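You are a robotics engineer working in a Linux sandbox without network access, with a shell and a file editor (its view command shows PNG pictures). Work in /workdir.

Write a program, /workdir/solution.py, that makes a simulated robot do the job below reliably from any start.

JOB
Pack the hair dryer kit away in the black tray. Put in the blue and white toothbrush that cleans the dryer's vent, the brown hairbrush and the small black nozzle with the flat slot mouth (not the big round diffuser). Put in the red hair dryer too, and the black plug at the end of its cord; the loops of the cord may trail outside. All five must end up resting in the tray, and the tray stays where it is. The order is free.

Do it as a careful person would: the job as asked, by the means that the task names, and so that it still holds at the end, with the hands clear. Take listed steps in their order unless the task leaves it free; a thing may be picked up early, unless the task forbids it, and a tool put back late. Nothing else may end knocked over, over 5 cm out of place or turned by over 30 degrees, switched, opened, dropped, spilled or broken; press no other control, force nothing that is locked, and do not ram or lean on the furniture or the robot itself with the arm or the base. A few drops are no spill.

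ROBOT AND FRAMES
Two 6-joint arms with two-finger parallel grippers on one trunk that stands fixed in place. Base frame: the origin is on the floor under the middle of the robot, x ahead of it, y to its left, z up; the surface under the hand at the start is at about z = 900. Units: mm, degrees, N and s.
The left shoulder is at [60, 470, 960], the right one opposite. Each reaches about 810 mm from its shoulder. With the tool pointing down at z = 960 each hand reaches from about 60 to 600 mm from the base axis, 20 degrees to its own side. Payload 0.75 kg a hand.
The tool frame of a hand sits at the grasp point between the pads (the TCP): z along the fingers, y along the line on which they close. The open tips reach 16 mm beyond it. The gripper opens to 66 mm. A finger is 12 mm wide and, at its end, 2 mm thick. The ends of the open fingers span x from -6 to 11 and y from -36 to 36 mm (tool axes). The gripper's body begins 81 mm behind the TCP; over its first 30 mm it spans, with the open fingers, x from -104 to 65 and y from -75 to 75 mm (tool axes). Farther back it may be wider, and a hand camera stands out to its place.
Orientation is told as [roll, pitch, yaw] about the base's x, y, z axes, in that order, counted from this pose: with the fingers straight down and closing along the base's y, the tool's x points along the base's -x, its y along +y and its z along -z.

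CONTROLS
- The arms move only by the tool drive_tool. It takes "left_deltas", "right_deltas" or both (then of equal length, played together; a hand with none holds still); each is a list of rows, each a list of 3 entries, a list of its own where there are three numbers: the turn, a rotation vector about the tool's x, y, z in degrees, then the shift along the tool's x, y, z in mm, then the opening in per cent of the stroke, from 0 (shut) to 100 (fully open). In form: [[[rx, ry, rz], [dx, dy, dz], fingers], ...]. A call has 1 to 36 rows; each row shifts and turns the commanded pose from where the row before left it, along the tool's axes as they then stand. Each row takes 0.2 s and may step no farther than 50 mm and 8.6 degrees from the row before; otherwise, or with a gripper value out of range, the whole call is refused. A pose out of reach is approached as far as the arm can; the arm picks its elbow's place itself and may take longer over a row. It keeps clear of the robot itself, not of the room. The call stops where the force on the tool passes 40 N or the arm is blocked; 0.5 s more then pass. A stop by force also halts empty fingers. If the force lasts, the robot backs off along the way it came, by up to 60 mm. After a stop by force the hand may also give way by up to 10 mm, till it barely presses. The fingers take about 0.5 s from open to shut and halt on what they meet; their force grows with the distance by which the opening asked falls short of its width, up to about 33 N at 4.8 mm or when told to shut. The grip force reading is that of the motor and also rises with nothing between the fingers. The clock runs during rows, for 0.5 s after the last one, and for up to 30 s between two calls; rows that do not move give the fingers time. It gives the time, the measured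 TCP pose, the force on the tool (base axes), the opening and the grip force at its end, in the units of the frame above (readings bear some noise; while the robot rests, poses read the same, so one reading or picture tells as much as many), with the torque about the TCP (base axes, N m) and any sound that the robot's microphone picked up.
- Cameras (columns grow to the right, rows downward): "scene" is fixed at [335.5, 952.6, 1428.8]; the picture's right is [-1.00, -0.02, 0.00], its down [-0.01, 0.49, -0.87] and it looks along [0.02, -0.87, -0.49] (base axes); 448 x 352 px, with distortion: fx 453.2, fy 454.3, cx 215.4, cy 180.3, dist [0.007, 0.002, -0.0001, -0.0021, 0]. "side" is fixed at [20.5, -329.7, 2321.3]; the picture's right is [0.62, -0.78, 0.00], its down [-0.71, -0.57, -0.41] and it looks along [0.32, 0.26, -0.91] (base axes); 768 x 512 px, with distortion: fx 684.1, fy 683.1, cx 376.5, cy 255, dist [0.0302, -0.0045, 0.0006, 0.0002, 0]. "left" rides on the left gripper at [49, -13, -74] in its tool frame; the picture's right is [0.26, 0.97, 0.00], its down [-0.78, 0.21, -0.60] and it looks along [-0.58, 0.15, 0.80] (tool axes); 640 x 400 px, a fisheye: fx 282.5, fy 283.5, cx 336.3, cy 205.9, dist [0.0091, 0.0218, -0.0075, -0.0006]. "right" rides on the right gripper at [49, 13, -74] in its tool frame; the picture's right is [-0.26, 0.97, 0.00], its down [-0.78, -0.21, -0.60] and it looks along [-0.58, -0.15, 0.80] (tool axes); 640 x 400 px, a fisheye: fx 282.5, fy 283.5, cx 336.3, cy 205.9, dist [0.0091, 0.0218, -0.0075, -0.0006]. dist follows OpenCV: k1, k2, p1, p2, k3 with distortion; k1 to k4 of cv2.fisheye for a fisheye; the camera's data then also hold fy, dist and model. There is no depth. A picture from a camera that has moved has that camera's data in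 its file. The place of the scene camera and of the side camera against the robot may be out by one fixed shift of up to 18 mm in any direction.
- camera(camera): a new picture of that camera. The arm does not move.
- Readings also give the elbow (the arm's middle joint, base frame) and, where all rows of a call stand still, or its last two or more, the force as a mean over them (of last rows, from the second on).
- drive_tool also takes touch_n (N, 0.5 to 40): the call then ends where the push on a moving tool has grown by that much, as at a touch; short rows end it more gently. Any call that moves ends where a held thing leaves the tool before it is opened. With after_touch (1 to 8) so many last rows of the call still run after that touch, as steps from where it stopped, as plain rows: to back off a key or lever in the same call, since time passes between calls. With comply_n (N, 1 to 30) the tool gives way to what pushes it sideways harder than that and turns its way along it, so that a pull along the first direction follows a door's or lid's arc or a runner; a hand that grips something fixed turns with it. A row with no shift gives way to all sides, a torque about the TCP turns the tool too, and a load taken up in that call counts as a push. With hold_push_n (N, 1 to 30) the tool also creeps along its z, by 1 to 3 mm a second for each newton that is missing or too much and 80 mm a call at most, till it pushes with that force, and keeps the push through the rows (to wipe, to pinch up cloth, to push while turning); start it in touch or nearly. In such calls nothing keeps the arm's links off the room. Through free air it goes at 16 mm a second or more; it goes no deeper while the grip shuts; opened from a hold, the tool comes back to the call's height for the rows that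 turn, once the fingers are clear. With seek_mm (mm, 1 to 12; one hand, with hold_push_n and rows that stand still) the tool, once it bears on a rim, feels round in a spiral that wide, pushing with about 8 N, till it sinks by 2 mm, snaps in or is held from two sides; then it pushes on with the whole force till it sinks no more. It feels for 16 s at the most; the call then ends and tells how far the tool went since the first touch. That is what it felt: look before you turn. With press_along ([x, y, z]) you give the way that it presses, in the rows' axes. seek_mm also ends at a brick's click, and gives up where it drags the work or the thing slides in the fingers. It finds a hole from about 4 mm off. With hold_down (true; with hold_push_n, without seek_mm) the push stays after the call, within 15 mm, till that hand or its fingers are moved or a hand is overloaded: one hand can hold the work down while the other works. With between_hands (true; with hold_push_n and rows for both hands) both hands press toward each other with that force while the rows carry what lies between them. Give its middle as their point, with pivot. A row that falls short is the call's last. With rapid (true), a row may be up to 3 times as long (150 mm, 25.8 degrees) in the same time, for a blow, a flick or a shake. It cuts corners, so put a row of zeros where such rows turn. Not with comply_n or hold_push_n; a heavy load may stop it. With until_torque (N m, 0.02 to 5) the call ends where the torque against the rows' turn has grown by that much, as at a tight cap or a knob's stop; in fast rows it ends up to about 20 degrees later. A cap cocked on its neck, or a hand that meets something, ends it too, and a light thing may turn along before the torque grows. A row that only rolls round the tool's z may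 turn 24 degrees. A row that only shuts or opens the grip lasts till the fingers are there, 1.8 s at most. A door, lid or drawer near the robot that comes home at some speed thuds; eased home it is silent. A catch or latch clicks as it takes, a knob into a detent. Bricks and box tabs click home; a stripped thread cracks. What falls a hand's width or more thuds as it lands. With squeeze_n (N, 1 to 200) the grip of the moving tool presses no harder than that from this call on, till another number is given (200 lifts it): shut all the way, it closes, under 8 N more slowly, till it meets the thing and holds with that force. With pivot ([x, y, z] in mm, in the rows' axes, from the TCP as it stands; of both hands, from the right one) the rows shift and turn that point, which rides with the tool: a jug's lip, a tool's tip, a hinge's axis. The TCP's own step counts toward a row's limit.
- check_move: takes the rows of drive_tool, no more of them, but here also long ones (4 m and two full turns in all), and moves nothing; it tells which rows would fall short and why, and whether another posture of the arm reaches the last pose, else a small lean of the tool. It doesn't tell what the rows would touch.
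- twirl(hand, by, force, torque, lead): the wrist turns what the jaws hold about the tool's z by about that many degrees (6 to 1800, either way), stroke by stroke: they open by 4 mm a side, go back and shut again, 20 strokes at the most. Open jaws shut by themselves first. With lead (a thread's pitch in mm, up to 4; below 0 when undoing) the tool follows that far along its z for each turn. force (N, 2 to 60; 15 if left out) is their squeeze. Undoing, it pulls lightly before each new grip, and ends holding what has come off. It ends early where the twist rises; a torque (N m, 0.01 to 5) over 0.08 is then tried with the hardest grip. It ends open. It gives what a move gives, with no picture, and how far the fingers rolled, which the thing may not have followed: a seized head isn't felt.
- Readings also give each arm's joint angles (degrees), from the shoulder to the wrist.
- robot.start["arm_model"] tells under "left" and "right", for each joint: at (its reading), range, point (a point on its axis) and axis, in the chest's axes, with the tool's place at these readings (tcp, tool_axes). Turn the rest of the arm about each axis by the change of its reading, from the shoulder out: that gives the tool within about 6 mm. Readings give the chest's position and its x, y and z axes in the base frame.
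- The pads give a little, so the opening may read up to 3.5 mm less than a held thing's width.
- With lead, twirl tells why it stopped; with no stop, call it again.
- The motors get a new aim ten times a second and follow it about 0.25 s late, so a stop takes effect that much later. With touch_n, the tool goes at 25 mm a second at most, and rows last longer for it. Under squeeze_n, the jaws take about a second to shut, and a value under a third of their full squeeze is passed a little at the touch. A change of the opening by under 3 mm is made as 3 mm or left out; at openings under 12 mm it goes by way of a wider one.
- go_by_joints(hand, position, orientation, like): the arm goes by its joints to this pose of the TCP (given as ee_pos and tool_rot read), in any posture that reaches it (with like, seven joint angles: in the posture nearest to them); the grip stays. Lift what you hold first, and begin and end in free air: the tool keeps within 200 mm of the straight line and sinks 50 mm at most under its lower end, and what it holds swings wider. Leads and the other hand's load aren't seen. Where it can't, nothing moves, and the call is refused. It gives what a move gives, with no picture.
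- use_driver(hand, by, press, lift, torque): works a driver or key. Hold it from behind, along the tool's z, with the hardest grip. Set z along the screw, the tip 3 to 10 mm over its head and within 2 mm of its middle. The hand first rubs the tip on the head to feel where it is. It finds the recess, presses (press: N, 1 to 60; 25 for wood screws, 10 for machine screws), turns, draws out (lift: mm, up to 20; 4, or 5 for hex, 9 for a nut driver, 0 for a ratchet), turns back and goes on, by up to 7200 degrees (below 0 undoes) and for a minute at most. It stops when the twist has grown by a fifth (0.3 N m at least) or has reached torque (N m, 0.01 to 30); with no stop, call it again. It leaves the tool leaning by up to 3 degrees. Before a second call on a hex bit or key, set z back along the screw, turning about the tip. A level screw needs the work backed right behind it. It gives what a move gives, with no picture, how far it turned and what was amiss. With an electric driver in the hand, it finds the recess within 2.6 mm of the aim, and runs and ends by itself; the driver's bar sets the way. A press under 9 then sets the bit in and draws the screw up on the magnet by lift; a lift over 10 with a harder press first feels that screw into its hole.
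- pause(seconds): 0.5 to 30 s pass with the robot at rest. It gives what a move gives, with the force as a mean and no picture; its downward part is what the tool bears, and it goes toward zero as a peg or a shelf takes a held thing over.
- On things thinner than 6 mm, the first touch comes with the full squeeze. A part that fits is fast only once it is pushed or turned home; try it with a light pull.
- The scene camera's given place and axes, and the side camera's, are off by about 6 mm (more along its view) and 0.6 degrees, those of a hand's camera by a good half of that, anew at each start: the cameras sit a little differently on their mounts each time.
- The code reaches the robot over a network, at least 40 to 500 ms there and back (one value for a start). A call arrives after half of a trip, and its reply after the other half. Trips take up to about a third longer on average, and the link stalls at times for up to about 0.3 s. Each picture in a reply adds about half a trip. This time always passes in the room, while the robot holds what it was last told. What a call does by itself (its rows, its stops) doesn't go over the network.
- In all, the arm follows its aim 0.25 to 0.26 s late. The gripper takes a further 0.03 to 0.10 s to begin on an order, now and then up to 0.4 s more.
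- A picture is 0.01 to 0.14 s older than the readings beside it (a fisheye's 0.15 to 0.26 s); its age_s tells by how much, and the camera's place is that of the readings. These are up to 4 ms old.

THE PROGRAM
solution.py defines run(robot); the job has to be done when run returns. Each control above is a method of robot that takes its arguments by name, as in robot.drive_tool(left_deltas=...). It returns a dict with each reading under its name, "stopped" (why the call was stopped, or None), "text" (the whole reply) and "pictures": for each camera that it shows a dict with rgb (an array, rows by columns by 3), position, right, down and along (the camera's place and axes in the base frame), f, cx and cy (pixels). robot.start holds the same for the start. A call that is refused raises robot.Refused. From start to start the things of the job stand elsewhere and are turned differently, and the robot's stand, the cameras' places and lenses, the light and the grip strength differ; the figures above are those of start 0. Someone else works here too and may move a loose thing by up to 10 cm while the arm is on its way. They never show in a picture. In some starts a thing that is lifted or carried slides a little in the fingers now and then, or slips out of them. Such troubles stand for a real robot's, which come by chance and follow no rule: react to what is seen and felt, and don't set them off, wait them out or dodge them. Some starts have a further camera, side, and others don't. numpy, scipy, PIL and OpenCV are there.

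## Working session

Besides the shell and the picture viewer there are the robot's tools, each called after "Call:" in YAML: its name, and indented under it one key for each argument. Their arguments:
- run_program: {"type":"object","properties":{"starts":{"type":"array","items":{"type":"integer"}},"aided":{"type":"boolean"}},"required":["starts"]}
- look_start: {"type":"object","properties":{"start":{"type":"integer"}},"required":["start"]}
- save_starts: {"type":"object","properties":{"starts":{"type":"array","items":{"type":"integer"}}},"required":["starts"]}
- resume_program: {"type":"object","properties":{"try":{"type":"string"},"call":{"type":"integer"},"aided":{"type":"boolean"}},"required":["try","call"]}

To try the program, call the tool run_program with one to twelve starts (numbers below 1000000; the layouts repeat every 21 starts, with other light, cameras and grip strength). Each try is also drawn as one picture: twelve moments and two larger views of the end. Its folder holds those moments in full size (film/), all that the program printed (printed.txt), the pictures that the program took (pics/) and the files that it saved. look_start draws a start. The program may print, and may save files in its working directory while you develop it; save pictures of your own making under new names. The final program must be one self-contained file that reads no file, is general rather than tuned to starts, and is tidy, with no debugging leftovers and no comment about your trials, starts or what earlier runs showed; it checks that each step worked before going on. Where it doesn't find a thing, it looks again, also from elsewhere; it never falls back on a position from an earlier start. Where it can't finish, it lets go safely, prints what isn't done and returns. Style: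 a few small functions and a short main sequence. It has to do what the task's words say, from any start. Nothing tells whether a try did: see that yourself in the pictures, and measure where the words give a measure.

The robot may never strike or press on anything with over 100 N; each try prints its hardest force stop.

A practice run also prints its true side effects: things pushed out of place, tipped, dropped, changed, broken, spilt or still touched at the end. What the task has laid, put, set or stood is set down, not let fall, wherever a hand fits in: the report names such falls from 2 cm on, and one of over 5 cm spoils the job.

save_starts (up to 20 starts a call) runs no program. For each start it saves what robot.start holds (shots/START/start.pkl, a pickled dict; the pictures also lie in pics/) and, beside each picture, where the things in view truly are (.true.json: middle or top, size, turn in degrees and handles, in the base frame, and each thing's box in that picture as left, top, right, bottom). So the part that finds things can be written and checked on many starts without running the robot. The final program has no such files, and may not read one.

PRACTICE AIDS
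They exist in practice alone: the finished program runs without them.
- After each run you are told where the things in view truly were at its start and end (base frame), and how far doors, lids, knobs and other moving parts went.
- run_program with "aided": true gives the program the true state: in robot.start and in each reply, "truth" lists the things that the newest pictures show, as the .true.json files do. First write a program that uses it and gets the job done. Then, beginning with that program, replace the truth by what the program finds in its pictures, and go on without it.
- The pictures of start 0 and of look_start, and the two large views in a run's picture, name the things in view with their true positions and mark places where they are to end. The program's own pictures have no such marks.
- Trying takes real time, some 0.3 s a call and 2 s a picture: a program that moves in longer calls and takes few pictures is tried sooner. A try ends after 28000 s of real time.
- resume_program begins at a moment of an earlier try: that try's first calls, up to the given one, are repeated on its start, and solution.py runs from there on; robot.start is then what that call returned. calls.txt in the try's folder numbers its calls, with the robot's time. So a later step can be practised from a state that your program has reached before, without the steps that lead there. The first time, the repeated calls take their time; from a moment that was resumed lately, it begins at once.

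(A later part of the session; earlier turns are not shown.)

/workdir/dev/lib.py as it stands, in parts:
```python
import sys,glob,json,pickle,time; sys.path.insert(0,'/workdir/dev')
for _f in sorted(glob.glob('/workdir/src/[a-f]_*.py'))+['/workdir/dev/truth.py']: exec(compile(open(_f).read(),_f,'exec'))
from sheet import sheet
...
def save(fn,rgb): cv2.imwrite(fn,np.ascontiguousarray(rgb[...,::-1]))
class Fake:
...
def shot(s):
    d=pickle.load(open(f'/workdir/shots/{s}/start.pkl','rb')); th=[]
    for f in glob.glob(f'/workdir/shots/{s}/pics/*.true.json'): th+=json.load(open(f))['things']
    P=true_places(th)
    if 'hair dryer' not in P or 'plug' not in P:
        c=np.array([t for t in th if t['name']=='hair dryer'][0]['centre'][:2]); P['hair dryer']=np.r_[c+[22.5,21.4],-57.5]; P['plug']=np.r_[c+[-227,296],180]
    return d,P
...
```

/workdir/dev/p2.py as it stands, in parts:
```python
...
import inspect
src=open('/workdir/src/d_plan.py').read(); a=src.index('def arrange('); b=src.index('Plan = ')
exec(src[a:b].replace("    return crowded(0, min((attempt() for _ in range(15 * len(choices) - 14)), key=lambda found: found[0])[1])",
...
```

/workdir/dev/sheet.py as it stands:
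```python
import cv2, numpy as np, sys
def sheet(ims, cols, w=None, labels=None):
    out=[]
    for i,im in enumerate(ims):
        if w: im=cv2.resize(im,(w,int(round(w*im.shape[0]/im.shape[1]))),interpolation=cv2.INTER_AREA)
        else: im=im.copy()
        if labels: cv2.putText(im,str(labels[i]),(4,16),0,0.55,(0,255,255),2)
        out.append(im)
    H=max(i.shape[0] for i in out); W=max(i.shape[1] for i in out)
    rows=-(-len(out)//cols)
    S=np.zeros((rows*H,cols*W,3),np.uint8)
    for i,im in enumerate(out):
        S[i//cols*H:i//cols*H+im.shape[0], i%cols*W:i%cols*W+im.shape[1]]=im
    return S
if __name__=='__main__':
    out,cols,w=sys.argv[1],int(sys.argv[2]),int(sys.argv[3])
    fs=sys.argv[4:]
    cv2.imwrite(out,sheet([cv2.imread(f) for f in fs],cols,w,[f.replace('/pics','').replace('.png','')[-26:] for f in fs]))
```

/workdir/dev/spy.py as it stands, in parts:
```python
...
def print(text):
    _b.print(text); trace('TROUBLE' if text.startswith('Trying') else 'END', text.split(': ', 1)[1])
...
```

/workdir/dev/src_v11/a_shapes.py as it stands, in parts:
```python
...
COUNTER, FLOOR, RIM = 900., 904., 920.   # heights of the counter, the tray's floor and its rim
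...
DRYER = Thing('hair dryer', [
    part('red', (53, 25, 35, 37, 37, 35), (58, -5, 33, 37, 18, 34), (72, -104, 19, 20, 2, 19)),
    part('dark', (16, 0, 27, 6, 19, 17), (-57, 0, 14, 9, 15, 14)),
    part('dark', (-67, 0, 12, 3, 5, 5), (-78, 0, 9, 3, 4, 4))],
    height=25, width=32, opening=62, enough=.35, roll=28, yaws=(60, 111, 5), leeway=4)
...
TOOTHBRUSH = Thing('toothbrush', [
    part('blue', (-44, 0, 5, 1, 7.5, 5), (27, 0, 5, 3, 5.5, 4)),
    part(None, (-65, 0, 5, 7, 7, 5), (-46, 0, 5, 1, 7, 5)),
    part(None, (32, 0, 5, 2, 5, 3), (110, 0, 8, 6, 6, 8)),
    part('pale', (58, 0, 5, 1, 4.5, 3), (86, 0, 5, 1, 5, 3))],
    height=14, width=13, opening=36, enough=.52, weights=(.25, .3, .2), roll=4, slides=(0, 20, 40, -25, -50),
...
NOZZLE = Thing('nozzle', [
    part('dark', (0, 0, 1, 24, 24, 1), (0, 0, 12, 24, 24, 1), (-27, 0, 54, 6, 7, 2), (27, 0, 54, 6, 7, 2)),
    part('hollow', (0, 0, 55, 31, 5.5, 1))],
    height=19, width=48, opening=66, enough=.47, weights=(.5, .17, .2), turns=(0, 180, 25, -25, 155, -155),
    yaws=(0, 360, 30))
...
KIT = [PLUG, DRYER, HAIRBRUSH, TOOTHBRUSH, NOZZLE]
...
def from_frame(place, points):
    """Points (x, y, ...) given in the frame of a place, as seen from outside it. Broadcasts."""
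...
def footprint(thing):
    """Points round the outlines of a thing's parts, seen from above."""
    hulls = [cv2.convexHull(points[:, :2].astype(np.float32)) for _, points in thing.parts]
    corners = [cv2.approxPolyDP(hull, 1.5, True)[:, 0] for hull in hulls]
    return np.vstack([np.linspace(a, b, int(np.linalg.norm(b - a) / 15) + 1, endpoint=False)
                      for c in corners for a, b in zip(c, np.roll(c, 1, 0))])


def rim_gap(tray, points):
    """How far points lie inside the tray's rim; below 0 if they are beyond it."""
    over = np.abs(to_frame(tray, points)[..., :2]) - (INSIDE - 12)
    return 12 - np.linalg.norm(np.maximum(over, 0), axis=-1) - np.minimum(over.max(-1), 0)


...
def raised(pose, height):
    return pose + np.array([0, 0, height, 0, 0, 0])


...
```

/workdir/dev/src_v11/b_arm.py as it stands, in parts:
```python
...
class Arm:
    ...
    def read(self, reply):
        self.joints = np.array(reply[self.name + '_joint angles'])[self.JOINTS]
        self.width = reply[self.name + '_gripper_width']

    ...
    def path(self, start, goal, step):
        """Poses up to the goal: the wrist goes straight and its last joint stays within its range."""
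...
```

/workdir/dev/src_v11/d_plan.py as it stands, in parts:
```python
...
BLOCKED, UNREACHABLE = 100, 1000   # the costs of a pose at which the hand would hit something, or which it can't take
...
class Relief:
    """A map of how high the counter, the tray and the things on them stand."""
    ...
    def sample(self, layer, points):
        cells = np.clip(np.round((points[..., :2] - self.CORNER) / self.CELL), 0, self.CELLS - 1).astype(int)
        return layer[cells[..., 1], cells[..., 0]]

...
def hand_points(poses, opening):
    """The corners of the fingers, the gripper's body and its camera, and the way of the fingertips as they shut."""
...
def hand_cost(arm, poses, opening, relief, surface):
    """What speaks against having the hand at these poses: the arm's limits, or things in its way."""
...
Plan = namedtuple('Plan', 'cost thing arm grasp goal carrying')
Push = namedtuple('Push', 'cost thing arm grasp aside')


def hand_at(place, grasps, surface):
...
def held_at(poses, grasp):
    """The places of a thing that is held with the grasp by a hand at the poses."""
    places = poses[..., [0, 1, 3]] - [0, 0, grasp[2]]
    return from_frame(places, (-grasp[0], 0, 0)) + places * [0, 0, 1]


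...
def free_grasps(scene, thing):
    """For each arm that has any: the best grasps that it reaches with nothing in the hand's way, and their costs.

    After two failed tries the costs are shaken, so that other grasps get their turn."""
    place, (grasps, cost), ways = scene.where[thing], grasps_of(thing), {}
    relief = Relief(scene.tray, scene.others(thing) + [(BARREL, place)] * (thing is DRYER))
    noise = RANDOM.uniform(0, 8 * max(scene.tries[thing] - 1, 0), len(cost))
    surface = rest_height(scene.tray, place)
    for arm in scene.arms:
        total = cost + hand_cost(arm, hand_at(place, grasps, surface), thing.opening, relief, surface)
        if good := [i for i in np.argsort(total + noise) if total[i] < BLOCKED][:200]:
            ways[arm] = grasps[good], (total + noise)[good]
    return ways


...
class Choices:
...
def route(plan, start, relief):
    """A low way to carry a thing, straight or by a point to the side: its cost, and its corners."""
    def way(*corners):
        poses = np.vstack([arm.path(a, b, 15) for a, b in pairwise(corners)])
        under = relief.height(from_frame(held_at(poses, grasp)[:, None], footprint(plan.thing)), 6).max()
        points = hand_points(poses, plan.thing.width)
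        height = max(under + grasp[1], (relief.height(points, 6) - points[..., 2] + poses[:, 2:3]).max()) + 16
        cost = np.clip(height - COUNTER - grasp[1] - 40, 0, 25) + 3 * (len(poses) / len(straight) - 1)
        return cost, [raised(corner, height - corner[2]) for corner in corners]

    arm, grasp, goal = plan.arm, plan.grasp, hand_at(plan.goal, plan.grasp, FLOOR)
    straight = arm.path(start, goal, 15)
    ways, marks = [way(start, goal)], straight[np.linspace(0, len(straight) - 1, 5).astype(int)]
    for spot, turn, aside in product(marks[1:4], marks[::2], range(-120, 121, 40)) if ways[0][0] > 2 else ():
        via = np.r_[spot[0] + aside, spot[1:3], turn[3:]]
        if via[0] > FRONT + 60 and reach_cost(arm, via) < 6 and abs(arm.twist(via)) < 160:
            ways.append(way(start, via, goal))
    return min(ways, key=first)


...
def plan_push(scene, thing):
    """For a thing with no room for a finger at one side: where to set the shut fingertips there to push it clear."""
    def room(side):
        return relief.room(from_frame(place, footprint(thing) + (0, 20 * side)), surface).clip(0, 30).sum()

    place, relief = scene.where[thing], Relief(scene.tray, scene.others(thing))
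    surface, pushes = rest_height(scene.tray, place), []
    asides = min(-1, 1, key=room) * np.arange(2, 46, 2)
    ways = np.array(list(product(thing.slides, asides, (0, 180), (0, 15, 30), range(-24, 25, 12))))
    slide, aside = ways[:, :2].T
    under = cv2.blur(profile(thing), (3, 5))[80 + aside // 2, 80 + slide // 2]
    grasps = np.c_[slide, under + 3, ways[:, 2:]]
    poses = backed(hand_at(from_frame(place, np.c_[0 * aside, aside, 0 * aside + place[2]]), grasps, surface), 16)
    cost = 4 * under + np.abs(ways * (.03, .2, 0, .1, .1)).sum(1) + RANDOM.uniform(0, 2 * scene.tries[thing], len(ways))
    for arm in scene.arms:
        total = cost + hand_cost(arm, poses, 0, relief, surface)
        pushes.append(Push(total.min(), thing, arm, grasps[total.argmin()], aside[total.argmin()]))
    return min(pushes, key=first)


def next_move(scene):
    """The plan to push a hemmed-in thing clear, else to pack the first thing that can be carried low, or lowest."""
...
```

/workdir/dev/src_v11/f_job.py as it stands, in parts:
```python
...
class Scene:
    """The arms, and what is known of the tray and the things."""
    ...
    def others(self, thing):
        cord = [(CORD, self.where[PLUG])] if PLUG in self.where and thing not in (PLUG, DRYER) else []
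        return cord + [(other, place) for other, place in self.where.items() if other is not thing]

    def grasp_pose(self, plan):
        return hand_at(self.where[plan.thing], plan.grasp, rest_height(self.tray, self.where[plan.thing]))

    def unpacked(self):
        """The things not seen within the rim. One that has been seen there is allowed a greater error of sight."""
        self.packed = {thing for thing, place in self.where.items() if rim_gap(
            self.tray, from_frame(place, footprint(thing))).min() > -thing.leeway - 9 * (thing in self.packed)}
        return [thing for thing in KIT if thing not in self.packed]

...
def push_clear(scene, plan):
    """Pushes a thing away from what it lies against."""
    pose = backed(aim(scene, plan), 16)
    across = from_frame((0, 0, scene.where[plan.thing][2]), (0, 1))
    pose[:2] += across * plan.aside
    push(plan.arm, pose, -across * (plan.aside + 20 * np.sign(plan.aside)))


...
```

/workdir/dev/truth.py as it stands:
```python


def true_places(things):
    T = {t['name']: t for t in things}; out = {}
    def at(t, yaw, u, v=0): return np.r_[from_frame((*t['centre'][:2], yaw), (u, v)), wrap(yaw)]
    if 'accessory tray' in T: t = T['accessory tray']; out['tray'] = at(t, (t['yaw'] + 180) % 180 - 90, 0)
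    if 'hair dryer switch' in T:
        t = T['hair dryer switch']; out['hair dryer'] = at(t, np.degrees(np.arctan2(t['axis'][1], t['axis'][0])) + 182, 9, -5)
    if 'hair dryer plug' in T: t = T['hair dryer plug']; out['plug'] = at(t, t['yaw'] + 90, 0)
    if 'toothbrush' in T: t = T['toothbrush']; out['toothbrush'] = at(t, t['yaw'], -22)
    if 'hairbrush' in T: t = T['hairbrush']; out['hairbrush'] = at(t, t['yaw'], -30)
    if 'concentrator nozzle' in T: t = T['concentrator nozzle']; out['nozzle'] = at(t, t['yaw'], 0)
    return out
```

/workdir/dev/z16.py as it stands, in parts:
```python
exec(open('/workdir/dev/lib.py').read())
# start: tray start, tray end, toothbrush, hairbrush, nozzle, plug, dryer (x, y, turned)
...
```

```bash
cd /workdir/dev; cat ../runs/028_start310/pics/421_left.json | head -c 700; echo; cat > z19.py <<'E'
from lib import *
d=sys.argv[1]; ids=list(map(int,sys.argv[2:]))
ims=[];lab=[]
for i in ids:
    f=glob.glob(f'/workdir/runs/{d}/pics/{i:03d}_*.png')[0]
    ims.append(np.uint8(255*(cv2.imread(f)[...,::-1]/255.)**.6)); lab.append(f.split('/')[-1])
save('/workdir/v/a.png',sheet(ims,3,533,lab))
E
python z19.py 028_start310 325 390 400 409 415 418 421 432 446 455 458 470; sed -n '360,440p' ../runs/028_start310/calls.txt | tr '\n' ';'; grep -v "look\|bring\|swing" ../runs/029_start310/trace.txt | cut -c1-190 | tail -n 32
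```

```text
{"position": [515.8, 131.4, 1037.5], "right": [0.1074, -0.9939, 0.026], "down": [-0.7864, -0.069, 0.6138], "along": [-0.6083, -0.0864, -0.789], "f": 282.5, "cx": 336.3, "cy": 205.9, "fy": 283.5, "dist": [0.0091, 0.0218, -0.0075, -0.0006], "model": "fisheye", "age_s": 0.171}
360 536.2 s drive_tool;361 537.3 s pause;362 537.4 s camera;363 538.9 s drive_tool;364 540.0 s pause;365 540.1 s camera;366 541.6 s drive_tool;367 542.8 s pause;368 542.9 s camera;369 544.6 s drive_tool;370 545.7 s pause;371 545.8 s camera;372 547.3 s drive_tool;373 548.4 s pause;374 548.5 s camera;375 550.0 s drive_tool;376 551.1 s pause;377 551.2 s camera;378 552.8 s drive_tool;379 553.9 s pause;380 554.0 s camera;381 555.7 s drive_tool;382 556.7 s drive_tool;383 557.7 s drive_tool;384 558.8 s drive_tool;385 560.0 s drive_tool;386 561.6 s drive_tool;387 563.0 s drive_tool;388 564.0 s drive_tool;389 565.1 s pause;390 565.2 s camera;391 573.3 s drive_tool;392 574.2 s drive_tool;393 575.3 s pause;394 575.4 s camera;395 579.3 s drive_tool;396 580.4 s pause;397 580.5 s camera;398 583.4 s drive_tool;399 584.5 s pause;400 584.6 s camera;401 589.3 s drive_tool;402 590.5 s pause;403 590.5 s camera;404 606.0 s drive_tool;405 612.0 s drive_tool;406 613.1 s pause;407 613.2 s camera;408 620.3 s drive_tool;409 624.5 s drive_tool;410 625.6 s pause;411 625.7 s camera;412 628.7 s drive_tool;413 629.8 s pause;414 629.9 s camera;415 632.9 s drive_tool;416 634.1 s drive_tool;417 635.5 s drive_tool;418 636.7 s drive_tool;419 637.7 s drive_tool;420 638.7 s drive_tool;421 642.1 s drive_tool;422 644.0 s drive_tool;423 645.4 s drive_tool;424 646.4 s drive_tool;425 647.5 s pause;426 647.6 s camera;427 650.3 s drive_tool;428 651.4 s pause;429 651.5 s camera;430 655.4 s drive_tool;431 656.5 s pause;432 656.6 s camera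;433 659.5 s drive_tool;434 660.6 s pause;435 660.7 s camera;436 665.4 s drive_tool;437 666.5 s pause;438 666.6 s camera;439 684.7 s drive_tool;440 690.7 s drive_tool;   note hairbrush [500. 408. -68.] TRUE [500. 410. -68.] | 0.53 [500. 408. -68.] 0.53 [500. 408. -68.] 0.30 [487. 441. 118.]
   take [-0.5  0.9 -2.8 -0.5  0.1  0.2]
   width 23.5
   height 36.8 3
   tray [471.2  29.2  -0.1] 930 TRUE [471.  31.   0.]
   note hair dryer [512.  -5.  76.] TRUE [507.   1.  75.] | 0.60 [512.  -5.  76.] 0.60 [512.  -5.  76.] 0.34 [ 596.   94. -116.]
   note hairbrush [414.   9. 120.] TRUE [411.  12. 121.] | 0.65 [414.   9. 120.] 0.65 [414.   9. 120.] 0.33 [429. -16. -58.]
   note plug [ 342.  -84. -178.] TRUE [341. -84. 178.] | 0.79 [ 342.  -84. -178.] 0.77 [ 342.  -83. -178.] 0.20 [427. -63. -66.]
PLAN toothbrush left 9.7 grasp [-50.   15.7 180.   10.    0. ] goal [481.4 119.2  -0.1] [10.  90.  -0.1]
   note toothbrush [508. 211. 172.] TRUE [504. 212. 173.] | 0.56 [542. 206.  -6.] 0.53 [508. 211. 172.] 0.52 [518. 210. 172.]
   note toothbrush [512. 210. 172.] TRUE [504. 212. 173.] | 0.80 [512. 210. 172.] 0.80 [512. 210. 172.] 0.79 [534. 207.  -6.]
   take [   0.6    0.3   -1.7 -359.9    0.     0.4]
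   width 12.6
   height 39.7 2
   tray [471.6  28.2  -0.1] 894 TRUE [471.  30.   0.]
   note hair dryer [512.  -6.  76.] TRUE [507.  -1.  74.] | 0.53 [512.  -6.  76.] 0.53 [512.  -6.  76.] 0.29 [454.  87. -30.]
   note hairbrush [415.   8. 120.] TRUE [411.  11. 121.] | 0.70 [415.   8. 120.] 0.70 [415.   8. 120.] 0.30 [424. -10. -74.]
   note toothbrush [487. 119.   0.] TRUE [489. 121.   0.] | 0.89 [487. 119.   0.] 0.89 [487. 119.  -0.] 0.60 [ 504.  120. -178.]
   note plug [ 342.  -85. -178.] TRUE [340. -84. 179.] | 0.82 [ 342.  -85. -178.] 0.79 [ 342.  -86. -180.] 0.20 [427. -63. -66.]
PLAN nozzle left 2.2 grasp [  0.   20.3 180.   15.    0. ] goal [361.5 -21.6 119.9] [-110.   -50.   119.9]
   note nozzle [281. 234.  70.] TRUE [ 279.  234. -109.] | 0.90 [281. 234.  70.] 0.90 [281. 234.  70.] 0.88 [282. 236.  70.]
   note nozzle [282. 236.  70.] TRUE [ 279.  234. -109.] | 0.85 [282. 236.  70.] 0.85 [282. 236.  70.] 0.85 [282. 236.  70.]
   take [  -0.3    0.1    0.1 -360.1    0.1   -0. ]
   width 46.8
   height 36.0 3
   tray [471.7  28.4  -0.2] 930 TRUE [471.  30.   0.]
   note hair dryer [512.  -6.  76.] TRUE [507.  -1.  74.] | 0.63 [512.  -6.  76.] 0.63 [512.  -6.  76.] 0.34 [ 604.   89. -118.]
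   note hairbrush [414.   9. 120.] TRUE [411.  11. 121.] | 0.66 [414.   9. 120.] 0.65 [414.   9. 120.] 0.31 [429. -16. -58.]
   note toothbrush [488. 119.   0.] TRUE [489. 121.   0.] | 1.03 [488. 119.   0.] 1.03 [488. 119.   0.] 0.66 [ 503.  119. -180.]
   note nozzle [ 362.  -24. -238.] TRUE [364. -22. -58.] | 0.63 [ 362.  -24. -238.] 0.63 [ 362.  -24. -238.] 0.63 [ 362.  -24. -238.]
   note plug [ 342.  -85. -178.] TRUE [340. -84. 179.] | 0.80 [ 342.  -85. -178.] 0.74 [ 342.  -86. -180.] 0.23 [384.  20. 142.]
END all five things lie in the tray.
```

View /workdir/v/a.png

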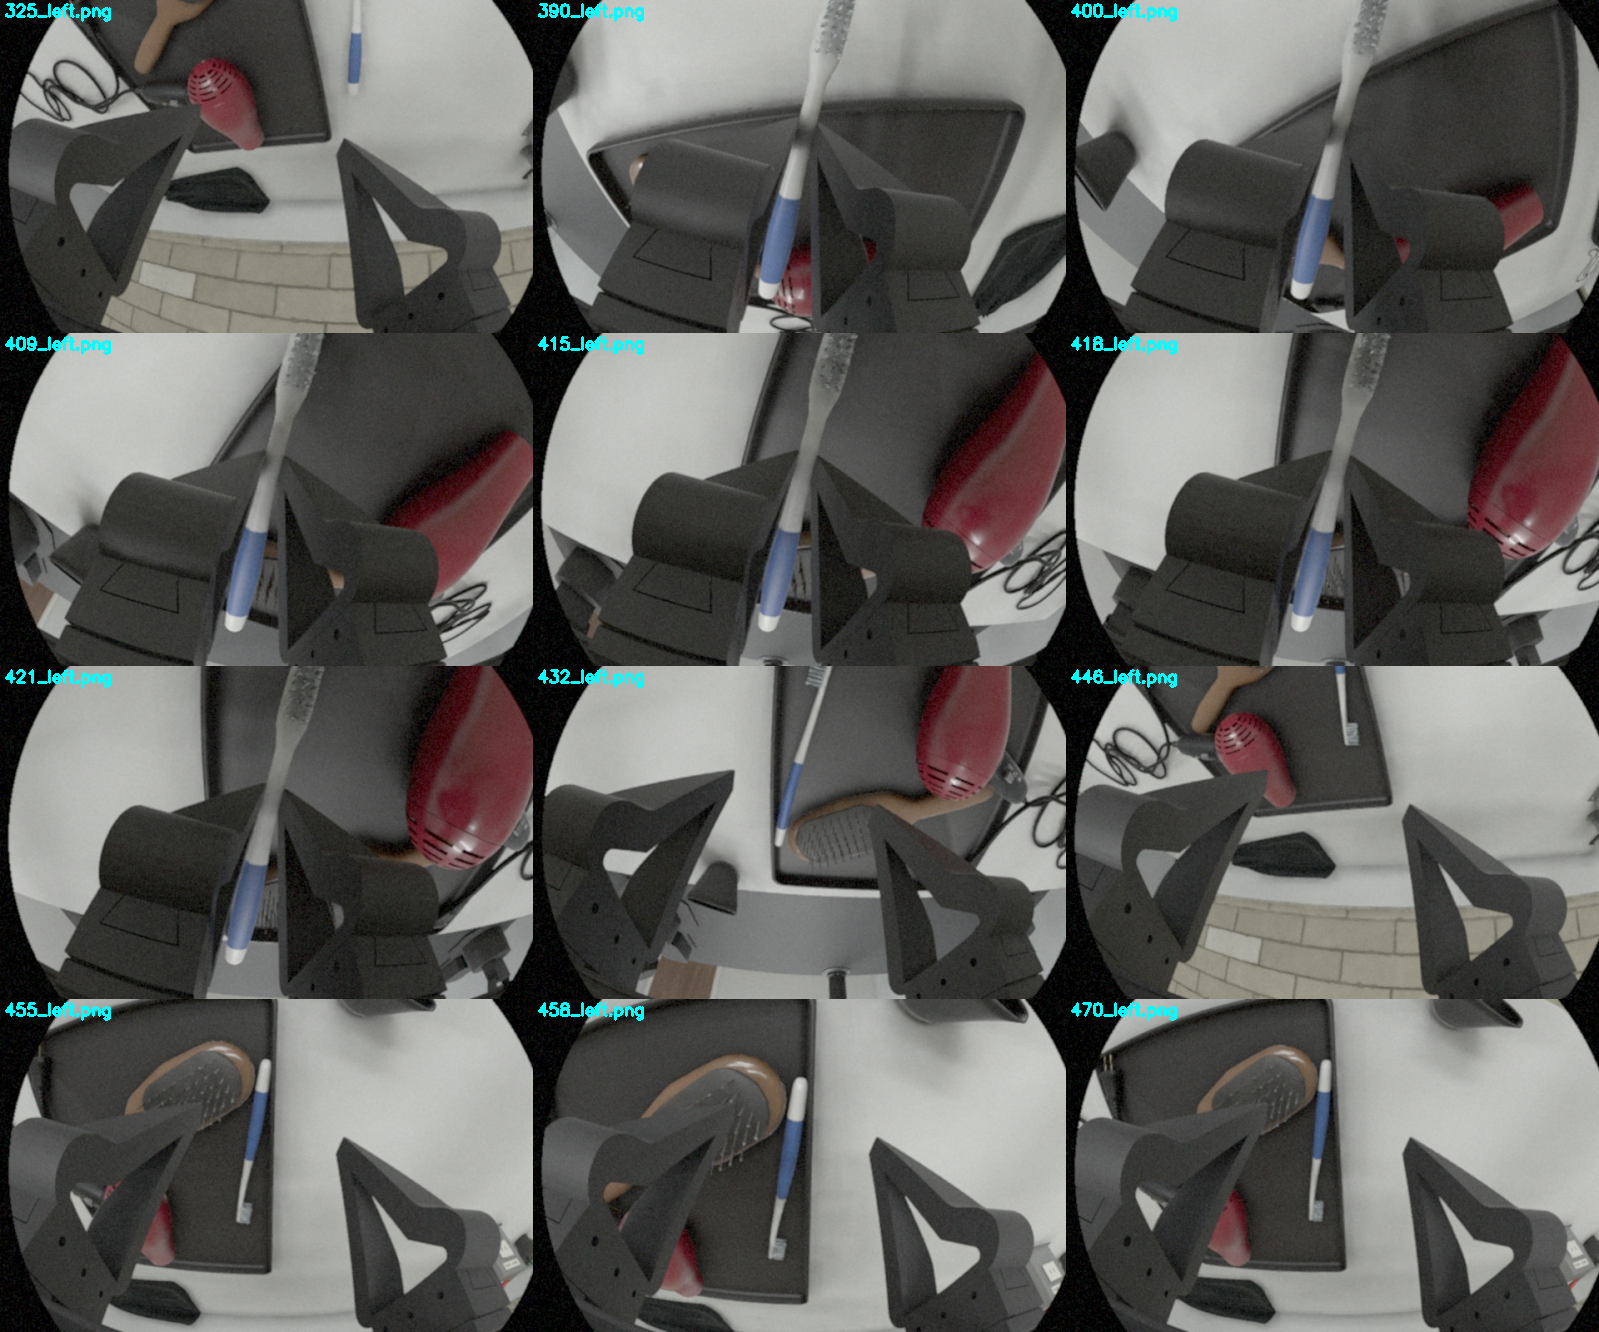

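```bash
cd /workdir; cat > solution.py <<'E'
def run(robot):
    seen = {}
    for camera in ('scene', 'left'):
        for t in robot.camera(camera=camera)['truth']:
            seen[t['name']] = (t['centre'], t.get('yaw'))
    print({k: v for k, v in seen.items() if k in ('accessory tray', 'hair dryer', 'hairbrush', 'toothbrush')})
    print(robot.start['left_ee_pos'], robot.start['left_tool_rot'])
E
sed -n '305,360p' runs/028_start310/calls.txt | tr '\n' ';'
```

```text
305 486.2 s pause;306 486.3 s camera;307 487.6 s drive_tool;308 488.6 s drive_tool;309 489.7 s pause;310 489.8 s camera;311 491.3 s drive_tool;312 492.4 s pause;313 492.5 s camera;314 494.1 s drive_tool;315 495.1 s pause;316 495.3 s camera;317 496.8 s drive_tool;318 497.9 s pause;319 498.0 s camera;320 499.5 s drive_tool;321 500.6 s pause;322 500.7 s camera;323 502.3 s drive_tool;324 503.4 s pause;325 503.5 s camera;326 505.1 s drive_tool;327 506.1 s pause;328 506.2 s camera;329 507.8 s drive_tool;330 508.9 s pause;331 509.0 s camera;332 510.7 s drive_tool;333 511.8 s pause;334 511.9 s camera;335 513.5 s drive_tool;336 514.6 s pause;337 514.7 s camera;338 516.2 s drive_tool;339 517.3 s pause;340 517.4 s camera;341 518.9 s drive_tool;342 520.0 s pause;343 520.1 s camera;344 521.5 s drive_tool;345 522.6 s pause;346 522.7 s camera;347 523.8 s drive_tool;348 525.2 s drive_tool;349 526.3 s pause;350 526.4 s camera;351 527.9 s drive_tool;352 529.0 s pause;353 529.1 s camera;354 530.7 s drive_tool;355 531.8 s pause;356 531.9 s camera;357 533.4 s drive_tool;358 534.5 s pause;359 534.6 s camera;360 536.2 s drive_tool;
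```

Call:
resume_program:
  try: "028_start310"
  call: 338
  aided: true

```text
start 310: the program ran to its end; ended at 517 s after 2 calls; force stops 0; side effects: vent brush is still touched; picture: runs/030_start310/film.png
truly, at the start (base frame, mm): toothbrush middle [482.0, 215.0, 908.0], turned 173.0 degrees; accessory tray middle [470.0, 30.0, 910.0], turned -90.0 degrees; hairbrush middle [511.0, 382.0, 920.0], turned -68.0 degrees; concentrator nozzle middle [279.0, 234.0, 928.0], turned -109.0 degrees; hair dryer plug middle [376.0, -140.0, 909.0], turned 92.0 degrees; hair dryer middle [600.0, -436.0, 921.0], turned 130.0 degrees; comb middle [400.0, 950.0, 902.0], turned -90.0 degrees; hair dryer cord middle [441.0, -316.0, 905.0]; outlet switch middle [646.0, 595.0, 1017.0], turned to -12.0 degrees (shut -12.0, open 12.0); diffuser middle [700.0, 850.0, 939.0], turned -90.0 degrees
truly, at the end (base frame, mm): toothbrush middle [497.0, 146.0, 947.0], turned 95.0 degrees; accessory tray middle [473.0, 34.0, 910.0], turned -90.0 degrees; hairbrush middle [397.0, 42.0, 924.0], turned 116.0 degrees; concentrator nozzle middle [279.0, 234.0, 928.0], turned -109.0 degrees; hair dryer plug middle [327.0, -83.0, 915.0], turned 78.0 degrees; hair dryer middle [513.0, -37.0, 929.0], turned -100.0 degrees; hair dryer cord middle [419.0, -292.0, 910.0]
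truly, parts that move: outlet switch turns from -12 (shut) to 12 (open) degrees: -12 at the start, -12 to -12 on the way, -12 at the end
{'toothbrush': ([498.0, 146.0, 947.0], 95.0), 'accessory tray': ([473.0, 34.0, 910.0], -90.0), 'hairbrush': ([397.0, 42.0, 924.0], 116.0), 'hair dryer': ([513.0, -37.0, 929.0], -100.0)}
[494.4, 176.4, 955.3] [-1.5, -1.2, -84.9]
```

Call:
resume_program:
  try: "028_start310"
  call: 380
  aided: true

```text
start 310: the program ran to its end; ended at 554 s after 2 calls; force stops 0; side effects: vent brush is still touched; picture: runs/031_start310/film.png
truly, at the start (base frame, mm): toothbrush middle [482.0, 215.0, 908.0], turned 173.0 degrees; accessory tray middle [470.0, 30.0, 910.0], turned -90.0 degrees; hairbrush middle [511.0, 382.0, 920.0], turned -68.0 degrees; concentrator nozzle middle [279.0, 234.0, 928.0], turned -109.0 degrees; hair dryer plug middle [376.0, -140.0, 909.0], turned 92.0 degrees; hair dryer middle [600.0, -436.0, 921.0], turned 130.0 degrees; comb middle [400.0, 950.0, 902.0], turned -90.0 degrees; hair dryer cord middle [441.0, -316.0, 905.0]; outlet switch middle [646.0, 595.0, 1017.0], turned to -12.0 degrees (shut -12.0, open 12.0); diffuser middle [700.0, 850.0, 939.0], turned -90.0 degrees
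truly, at the end (base frame, mm): toothbrush middle [436.0, 127.0, 959.0], turned -10.0 degrees; accessory tray middle [470.0, 28.0, 910.0], turned -91.0 degrees; hairbrush middle [394.0, 37.0, 924.0], turned 115.0 degrees; concentrator nozzle middle [279.0, 234.0, 928.0], turned -109.0 degrees; hair dryer plug middle [323.0, -87.0, 915.0], turned 79.0 degrees; hair dryer middle [507.0, -41.0, 929.0], turned -99.0 degrees; hair dryer switch middle [467.0, -47.0, 951.0], slid to 0.0 (shut 0.0, open 22.0); hair dryer cord middle [418.0, -296.0, 910.0]
truly, parts that move: outlet switch turns from -12 (shut) to 12 (open) degrees: -12 at the start, -12 to -12 on the way, -12 at the end; hair dryer switch slides from 0 (shut) to 22 (open) mm: 0 at the start, 0 to 0 on the way, 0 at the end
{'toothbrush': ([436.0, 127.0, 959.0], -10.0), 'accessory tray': ([470.0, 28.0, 910.0], -91.0), 'hairbrush': ([394.0, 37.0, 924.0], 115.0), 'hair dryer': ([507.0, -41.0, 929.0], -99.0)}
[463.6, 124.9, 965.4] [1.8, -0.9, 171.2]
```

Call:
resume_program:
  try: "028_start310"
  call: 420
  aided: true

```text
start 310: the program ran to its end; ended at 639 s after 2 calls; force stops 0; side effects: none; picture: runs/032_start310/film.png
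truly, at the start (base frame, mm): toothbrush middle [482.0, 215.0, 908.0], turned 173.0 degrees; accessory tray middle [470.0, 30.0, 910.0], turned -90.0 degrees; hairbrush middle [511.0, 382.0, 920.0], turned -68.0 degrees; concentrator nozzle middle [279.0, 234.0, 928.0], turned -109.0 degrees; hair dryer plug middle [376.0, -140.0, 909.0], turned 92.0 degrees; hair dryer middle [600.0, -436.0, 921.0], turned 130.0 degrees; comb middle [400.0, 950.0, 902.0], turned -90.0 degrees; hair dryer cord middle [441.0, -316.0, 905.0]; outlet switch middle [646.0, 595.0, 1017.0], turned to -12.0 degrees (shut -12.0, open 12.0); diffuser middle [700.0, 850.0, 939.0], turned -90.0 degrees
truly, at the end (base frame, mm): toothbrush middle [438.0, 143.0, 911.0], turned -11.0 degrees; accessory tray middle [470.0, 28.0, 910.0], turned -91.0 degrees; hairbrush middle [395.0, 38.0, 924.0], turned 115.0 degrees; concentrator nozzle middle [279.0, 234.0, 928.0], turned -109.0 degrees; hair dryer plug middle [323.0, -87.0, 915.0], turned 79.0 degrees; hair dryer middle [507.0, -41.0, 929.0], turned -99.0 degrees; fan wheel middle [473.0, 14.0, 943.0], turned to -1.1 degrees (shut 0.0, open 360.0); hair dryer switch middle [468.0, -47.0, 951.0], slid to 0.0 (shut 0.0, open 22.0); hair dryer cord middle [418.0, -296.0, 910.0]
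truly, parts that move: outlet switch turns from -12 (shut) to 12 (open) degrees: -12 at the start, -12 to -12 on the way, -12 at the end; hair dryer switch slides from 0 (shut) to 22 (open) mm: 0 at the start, 0 to 0 on the way, 0 at the end; fan wheel turns from 0 (shut) to 360 (open) degrees: -1.1 at the start, -1.1 to -1.1 on the way, -1.1 at the end
{'toothbrush': ([438.0, 143.0, 911.0], -11.0), 'accessory tray': ([470.0, 28.0, 910.0], -91.0), 'hairbrush': ([395.0, 38.0, 924.0], 115.0), 'hair dryer': ([507.0, -41.0, 929.0], -99.0)}
[364.1, 186.1, 927.6] [-1.7, 1.3, -11.7]
```

Call:
resume_program:
  try: "028_start310"
  call: 421
  aided: true

```text
start 310: the program ran to its end; ended at 642 s after 2 calls; force stops 0; side effects: tray is still touched; picture: runs/033_start310/film.png
truly, at the start (base frame, mm): toothbrush middle [482.0, 215.0, 908.0], turned 173.0 degrees; accessory tray middle [470.0, 30.0, 910.0], turned -90.0 degrees; hairbrush middle [511.0, 382.0, 920.0], turned -68.0 degrees; concentrator nozzle middle [279.0, 234.0, 928.0], turned -109.0 degrees; hair dryer plug middle [376.0, -140.0, 909.0], turned 92.0 degrees; hair dryer middle [600.0, -436.0, 921.0], turned 130.0 degrees; comb middle [400.0, 950.0, 902.0], turned -90.0 degrees; hair dryer cord middle [441.0, -316.0, 905.0]; outlet switch middle [646.0, 595.0, 1017.0], turned to -12.0 degrees (shut -12.0, open 12.0); diffuser middle [700.0, 850.0, 939.0], turned -90.0 degrees
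truly, at the end (base frame, mm): toothbrush middle [436.0, 121.0, 911.0], turned -7.0 degrees; accessory tray middle [474.0, 8.0, 910.0], turned -87.0 degrees; hairbrush middle [399.0, 13.0, 924.0], turned 119.0 degrees; concentrator nozzle middle [279.0, 234.0, 928.0], turned -109.0 degrees; hair dryer plug middle [335.0, -116.0, 915.0], turned 86.0 degrees; hair dryer middle [516.0, -58.0, 929.0], turned -97.0 degrees; fan wheel middle [479.0, -4.0, 943.0], turned to -1.1 degrees (shut 0.0, open 360.0); hair dryer switch middle [477.0, -65.0, 951.0], slid to 0.0 (shut 0.0, open 22.0); hair dryer cord middle [421.0, -309.0, 910.0]
truly, parts that move: outlet switch turns from -12 (shut) to 12 (open) degrees: -12 at the start, -12 to -12 on the way, -12 at the end; fan wheel turns from 0 (shut) to 360 (open) degrees: -1.1 at the start, -1.1 to -1.1 on the way, -1.1 at the end; hair dryer switch slides from 0 (shut) to 22 (open) mm: 0 at the start, 0 to 0 on the way, 0 at the end
{'toothbrush': ([436.0, 121.0, 911.0], -7.0), 'accessory tray': ([474.0, 8.0, 910.0], -87.0), 'hairbrush': ([399.0, 13.0, 924.0], 119.0), 'hair dryer': ([516.0, -58.0, 929.0], -97.0)}
[357.7, 143.2, 929.7] [-1.3, 0.7, -10.7]
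```

```bash
cd /workdir; export OMP_NUM_THREADS=1; cat dev/resume.sh; echo; python - <<'E'
def sub(p,old,new):
    s=open(p).read(); assert s.count(old)==1,(p,old); open(p,'w').write(s.replace(old,new))
p='src/d_plan.py'
sub(p,"""Push = namedtuple('Push', 'cost thing arm grasp aside')
""","""Push = namedtuple('Push', 'cost thing arm grasp aside')
SHOVE = 20   # how far a push goes on beyond the middle of a thing
""")
sub(p,"footprint(thing) + (0, 20 * side))","footprint(thing) + (0, SHOVE * side))")
sub(p,'''    """For a thing with no room for a finger at one side: where to set the shut fingertips there to push it clear."""
''','''    """For a thing with no room for a finger at one side: where to set the shut fingertips there to push it clear.

    Their whole way has to lie on the thing's side of the rim, or they would push the tray."""
''')
sub(p,"""    for arm in scene.arms:
        total = cost + hand_cost(arm, poses, 0, relief, surface)
""","""    ends = from_frame(place, [np.c_[slide, aside], np.c_[slide, -SHOVE * np.sign(aside)]])
    cost += BLOCKED * ((rim_gap(scene.tray, ends) > 0) != (surface == FLOOR)).any(0)
    for arm in scene.arms:
        total = cost + hand_cost(arm, poses, 0, relief, surface)
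""")
sub('src/f_job.py',"plan.aside + 20 * np.sign","plan.aside + SHOVE * np.sign")
sub(p,'''    """A low way to carry a thing, straight or by a point to the side: its cost, and its corners."""
''','''    """A low way to carry a thing, straight or by a point to the side: its cost, and its corners.

    Height, length and passing closely by something higher all count against a way."""
''')
sub(p,"""        under = relief.height(from_frame(held_at(poses, grasp)[:, None], footprint(plan.thing)), 6).max()
        points = hand_points(poses, plan.thing.width)
        height = max(under + grasp[1], (relief.height(points, 6) - points[..., 2] + poses[:, 2:3]).max()) + 16
        cost = np.clip(height - COUNTER - grasp[1] - 40, 0, 25) + 3 * (len(poses) / len(straight) - 1)
        return cost, [raised(corner, height - corner[2]) for corner in corners]
""","""        swept = from_frame(held_at(poses, grasp)[:, None], footprint(plan.thing))
        points = hand_points(poses, plan.thing.width)
        height = 16 + max(relief.height(swept, 6).max() + grasp[1],
                          (relief.height(points, 6) - points[..., 2] + poses[:, 2:3]).max())
        close = sum((relief.height(swept, margin) > height - grasp[1]).any(-1).sum() for margin in (14, 22))
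        cost = np.clip(height - COUNTER - grasp[1] - 40, 0, 25) + 3 * (len(poses) / len(straight) - 1)
        return cost + min(close / 2, 7), [raised(corner, height - corner[2]) for corner in corners]
""")
E
awk 'length>120' src/*.py; cat dev/p4.py | head -50
```

```text
# usage: resume.sh RUN  -> solution.py able to start from a moment of RUN
bash /workdir/dev/build.sh
python - <<PY
import pickle, numpy as np
st = pickle.load(open('/workdir/runs/$1/log.pkl','rb'))[0][-1]
keep = {k: st[k] for k in ('arm_model', 'chest position')}
def plain(x): return {k: plain(v) for k, v in x.items()} if isinstance(x, dict) else np.asarray(x).tolist() if not isinstance(x, str) else x
open('/workdir/solution.py','a').write('''
_KEEP = %r
_run2 = run
_init = Scene.__init__
def _init2(self, robot):
    _init(self, robot); self.handled = set(KIT)
Scene.__init__ = _init2
class _Re:
    def __init__(s, r): s._q = r; s.start = {**_KEEP, **r.pause(seconds=.5), **({'truth': []} if 'truth' in r.start else {})}
    def __getattr__(s, n): return getattr(s._q, n)
def run(robot): _run2(_Re(robot))
''' % plain(keep))
PY
[ -n "$2" ] && cat >> /workdir/solution.py <<PY
_insp = inspect
def inspect(scene):
    _insp(scene)
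    if sum(scene.tries.values()) >= $2: scene.tries.update({t: 9 for t in KIT})
_surv = survey
def survey(scene):
    scene.last[PLUG] = np.array([325., 15, -160]); _surv(scene)
PY

from lib import *
d,P=shot(10); sc=Scene(Fake(d)); tray=sc.tray=np.array([523.7,83.1,.2])
sc.where={DRYER:np.array([494,15,56.]),PLUG:np.array([400,-5,180.])}
for t in KIT[2:]: sc.where[t]=P[t.name]
print(sc.unpacked()[0].name, rim_gap(tray,from_frame(sc.where[DRYER],footprint(DRYER))).min())
g=free_grasps(sc,DRYER); print({a.name:(len(v[0]),v[0][0],v[1][0]) for a,v in g.items()})
p=plan_move(sc,DRYER,KIT[2:]); print(p[0],p[2].name,p[3:])
sc.where[DRYER]=np.array([496,10,60.]); print(rim_gap(tray,from_frame(sc.where[DRYER],footprint(DRYER))).min())
```

```bash
cd /workdir/dev; export OMP_NUM_THREADS=1; cat > p5.py <<'E'
import sys
src=sys.argv[1]
code=open('/workdir/dev/lib.py').read().replace('/workdir/src/',src+'/'); exec(code)
d,P=shot(16); sc=Scene(Fake(d)); tray=sc.tray=np.array([470,28,-1.])
sc.where=true_places([dict(name='toothbrush',centre=(438,143),yaw=-11),dict(name='hairbrush',centre=(395,38),yaw=115),dict(name='hair dryer plug',centre=(323,-87),yaw=79)])
sc.where={t:sc.where[t.name] for t in KIT if t.name in sc.where}; sc.where[DRYER]=np.array([478,-40,73.]); sc.where[NOZZLE]=P['nozzle']
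for k in range(4):
    sc.tries[TOOTHBRUSH]=k
    p=plan_push(sc,TOOTHBRUSH); print('push',round(p.cost,1),p.arm.name,p.grasp,p.aside,'gap',rim_gap(tray,from_frame(sc.where[TOOTHBRUSH],(p.grasp[0],p.aside))).round(1), bool(free_grasps(sc,TOOTHBRUSH)))
# whole jobs with ideal placing
def clearance(plan,start,relief):
    corners=route(plan,start,relief)[1]; poses=np.vstack([plan.arm.path(a,b,10) for a,b in pairwise(corners)])
    swept=from_frame(held_at(poses,plan.grasp)[:,None],footprint(plan.thing)); z=corners[0][2]-plan.grasp[1]
    dist=2*cv2.distanceTransform(np.uint8(relief.heights<=z),cv2.DIST_L2,5)
    return relief.sample(dist,swept).min(),z-COUNTER,len(corners)
rows=[]
for s in range(int(sys.argv[2]),int(sys.argv[3])):
    d,P=shot(s); sc=Scene(Fake(d)); sc.tray=P['tray']; sc.where={t:P[t.name] for t in KIT}; out=[]; t0=time.time()
    while (plan:=next_move(sc)) and len(out)<8:
        sc.tries[plan.thing]+=1
        if isinstance(plan,Push): out.append('push'); break
        c,h,n=clearance(plan,sc.grasp_pose(plan),Relief(sc.tray,sc.others(plan.thing)))
        out.append(f'{plan.thing.name[-6:]}:{min(c,99):.0f}/{h:.0f}/{n}'); rows.append((c,h)); sc.where[plan.thing]=plan.goal
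    print(s,*out,len(sc.unpacked()),round(time.time()-t0),flush=True)
r=np.array(rows); print('clearance <10,<14,<20',[(r[:,0]<k).sum() for k in(10,14,20)],'high',(r[:,1]>50).sum(),len(r))
E
(timeout 570 python p5.py /workdir/dev/src_v11 0 21 > ../v/o1.txt 2>&1 & timeout 570 python p5.py /workdir/src 0 21 > ../v/o2.txt 2>&1; wait); cat ../v/o1.txt; echo; cat ../v/o2.txt
```

```text
push 8.1 left [-50.   3.   0.   0.   0.] 28 gap -29.5 False
push 8.5 left [-50.   3. 180.   0.   0.] 28 gap -29.5 False
push 8.7 left [-50.   3.   0.   0.   0.] 30 gap -31.5 False
push 8.9 left [-50.   3. 180.   0.   0.] 28 gap -29.5 False
0 plug:99/38/2  dryer:99/36/2  dryer:99/36/2 rbrush:12/40/3 hbrush:20/38/2 nozzle:10/36/3 0 16
1 plug:99/38/2  dryer:99/36/2 rbrush:12/36/2 hbrush:10/39/2 nozzle:14/36/2 0 14
2 plug:99/38/2  dryer:99/36/2 rbrush:17/36/2 hbrush:7/38/3 nozzle:68/36/2 0 15
3 plug:99/38/2  dryer:99/36/2 hbrush:12/38/3 nozzle:15/36/2 rbrush:13/36/3 0 17
4 plug:99/38/2  dryer:99/36/2  dryer:99/36/2 rbrush:22/36/2 hbrush:33/38/2 nozzle:8/36/2 0 17
5 plug:99/38/2  dryer:99/36/2 rbrush:22/36/2 hbrush:7/39/3 nozzle:32/36/2 0 13
6 plug:99/37/2  dryer:99/36/2  dryer:99/36/2 rbrush:8/36/2 hbrush:20/38/2 nozzle:22/38/2 0 16
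7 plug:99/38/2  dryer:99/36/2 rbrush:18/36/3 hbrush:22/38/2 nozzle:32/38/2 0 13
8 plug:99/37/2  dryer:99/36/2  dryer:99/36/2 rbrush:9/36/2 hbrush:16/40/2 nozzle:76/36/2 0 16
9 plug:99/38/2  dryer:99/36/2 rbrush:22/36/2 hbrush:7/40/3 nozzle:43/36/2 0 14
10 plug:99/38/2  dryer:99/36/2 hbrush:7/38/3 nozzle:19/36/3 rbrush:22/36/2 0 19
11 plug:99/38/2  dryer:99/36/2  dryer:88/36/2 rbrush:11/36/3 hbrush:14/38/3 nozzle:8/36/3 0 18
12 plug:99/37/2  dryer:99/36/2  dryer:99/36/2 rbrush:9/36/2 hbrush:16/40/3 nozzle:86/36/2 0 17
13 plug:99/38/2  dryer:99/36/2 rbrush:22/36/2 hbrush:7/39/3 nozzle:30/36/2 0 14
14 plug:99/38/2  dryer:99/36/2 rbrush:17/36/2 hbrush:6/38/3 nozzle:77/36/2 0 16
15 plug:99/37/2  dryer:99/36/2  dryer:99/36/2 rbrush:13/36/3 hbrush:25/38/2 nozzle:12/36/3 0 18
16 plug:99/38/2  dryer:99/36/2 rbrush:17/36/2 hbrush:29/40/2 nozzle:77/36/2 0 15
17 plug:99/38/2  dryer:99/36/2 rbrush:26/36/3 hbrush:7/40/3 nozzle:43/36/2 0 14
18 plug:99/37/2  dryer:99/36/2 rbrush:6/36/2 hbrush:28/38/2 nozzle:26/38/2 0 14
19 plug:99/38/2  dryer:99/36/2 rbrush:17/36/2 hbrush:18/38/3 nozzle:67/36/2 0 14
20 plug:99/38/2  dryer:99/36/2 rbrush:10/36/3 hbrush:20/38/3 nozzle:12/36/2 0 14
clearance <10,<14,<20 [np.int64(15), np.int64(24), np.int64(37)] high 0 112

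push 20.6 left [40.   4.4  0.   0.   0. ] 8 gap 5.8 False
push 21.9 left [ 40.    4.4 180.    0.   12. ] 8 gap 5.8 False
push 21.9 left [ 40.    4.4 180.    0.    0. ] 8 gap 5.8 False
push 22.0 left [40.   4.4  0.   0.   0. ] 8 gap 5.8 False
0 plug:99/38/2  dryer:99/36/2  dryer:99/36/2 rbrush:26/36/3 hbrush:18/38/2 nozzle:23/36/3 0 16
1 plug:99/38/2  dryer:99/36/2 rbrush:13/36/3 hbrush:25/38/2 nozzle:26/62/2 0 16
2 plug:99/38/2  dryer:99/36/2 hbrush:22/38/2 nozzle:99/36/2 rbrush:14/36/3 0 19
3 plug:99/38/2  dryer:99/36/2 rbrush:14/36/3 hbrush:10/38/3 nozzle:80/36/2 0 14
4 plug:99/38/2  dryer:99/36/2  dryer:99/36/2 rbrush:22/36/2 hbrush:33/38/2 nozzle:8/36/3 0 17
5 plug:99/38/2  dryer:99/36/2  dryer:99/36/2 rbrush:13/36/2 hbrush:28/40/2 nozzle:30/36/2 0 17
6 plug:99/37/2  dryer:99/36/2  dryer:99/36/2 rbrush:27/36/2 hbrush:7/38/3 nozzle:38/36/2 0 17
/workdir/dev/p5.py:14: RuntimeWarning: overflow encountered in multiply
  dist=2*cv2.distanceTransform(np.uint8(relief.heights<=z),cv2.DIST_L2,5)
7 plug:99/38/2  dryer:99/36/2 rbrush:13/36/2 nozzle:14/44/3 hbrush:99/90/2 0 16
8 plug:99/37/2  dryer:99/36/2  dryer:99/36/2 rbrush:9/36/3 hbrush:21/40/3 nozzle:76/36/2 0 16
9 plug:99/38/2  dryer:99/36/2 rbrush:27/36/2 hbrush:7/39/3 nozzle:51/36/2 0 14
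10 plug:99/38/2  dryer:99/36/2 hbrush:7/38/3 nozzle:22/36/3 rbrush:31/36/2 0 19
11 plug:99/38/2  dryer:99/36/2  dryer:88/36/2 rbrush:28/36/3 hbrush:18/38/3 nozzle:24/36/3 0 19
12 plug:99/37/2  dryer:99/36/2  dryer:99/36/2 rbrush:12/36/2 hbrush:42/38/2 nozzle:22/36/2 0 18
13 plug:99/38/2  dryer:99/36/2 rbrush:31/36/2 hbrush:8/38/3 nozzle:25/36/2 0 15
14 plug:99/38/2  dryer:99/36/2 rbrush:17/36/2 hbrush:23/38/3 nozzle:28/36/2 0 15
15 plug:99/37/2  dryer:99/36/2  dryer:99/36/2 rbrush:13/36/3 hbrush:25/38/2 nozzle:24/36/3 0 20
16 plug:99/38/2  dryer:99/36/2 rbrush:16/36/3 hbrush:30/38/2 nozzle:28/36/2 0 16
17 plug:99/38/2  dryer:99/36/2 rbrush:26/36/3 hbrush:8/40/3 nozzle:43/36/2 0 14
18 plug:99/37/2  dryer:99/36/2 rbrush:31/36/2 hbrush:8/38/3 nozzle:26/36/2 0 14
19 plug:99/38/2  dryer:99/36/2 rbrush:24/36/3 hbrush:22/38/2 nozzle:15/38/3 0 15
20 plug:99/38/2  dryer:99/36/2 rbrush:22/36/3 hbrush:20/38/3 nozzle:26/36/2 0 14
clearance <10,<14,<20 [np.int64(9), np.int64(14), np.int64(22)] high 2 113
```

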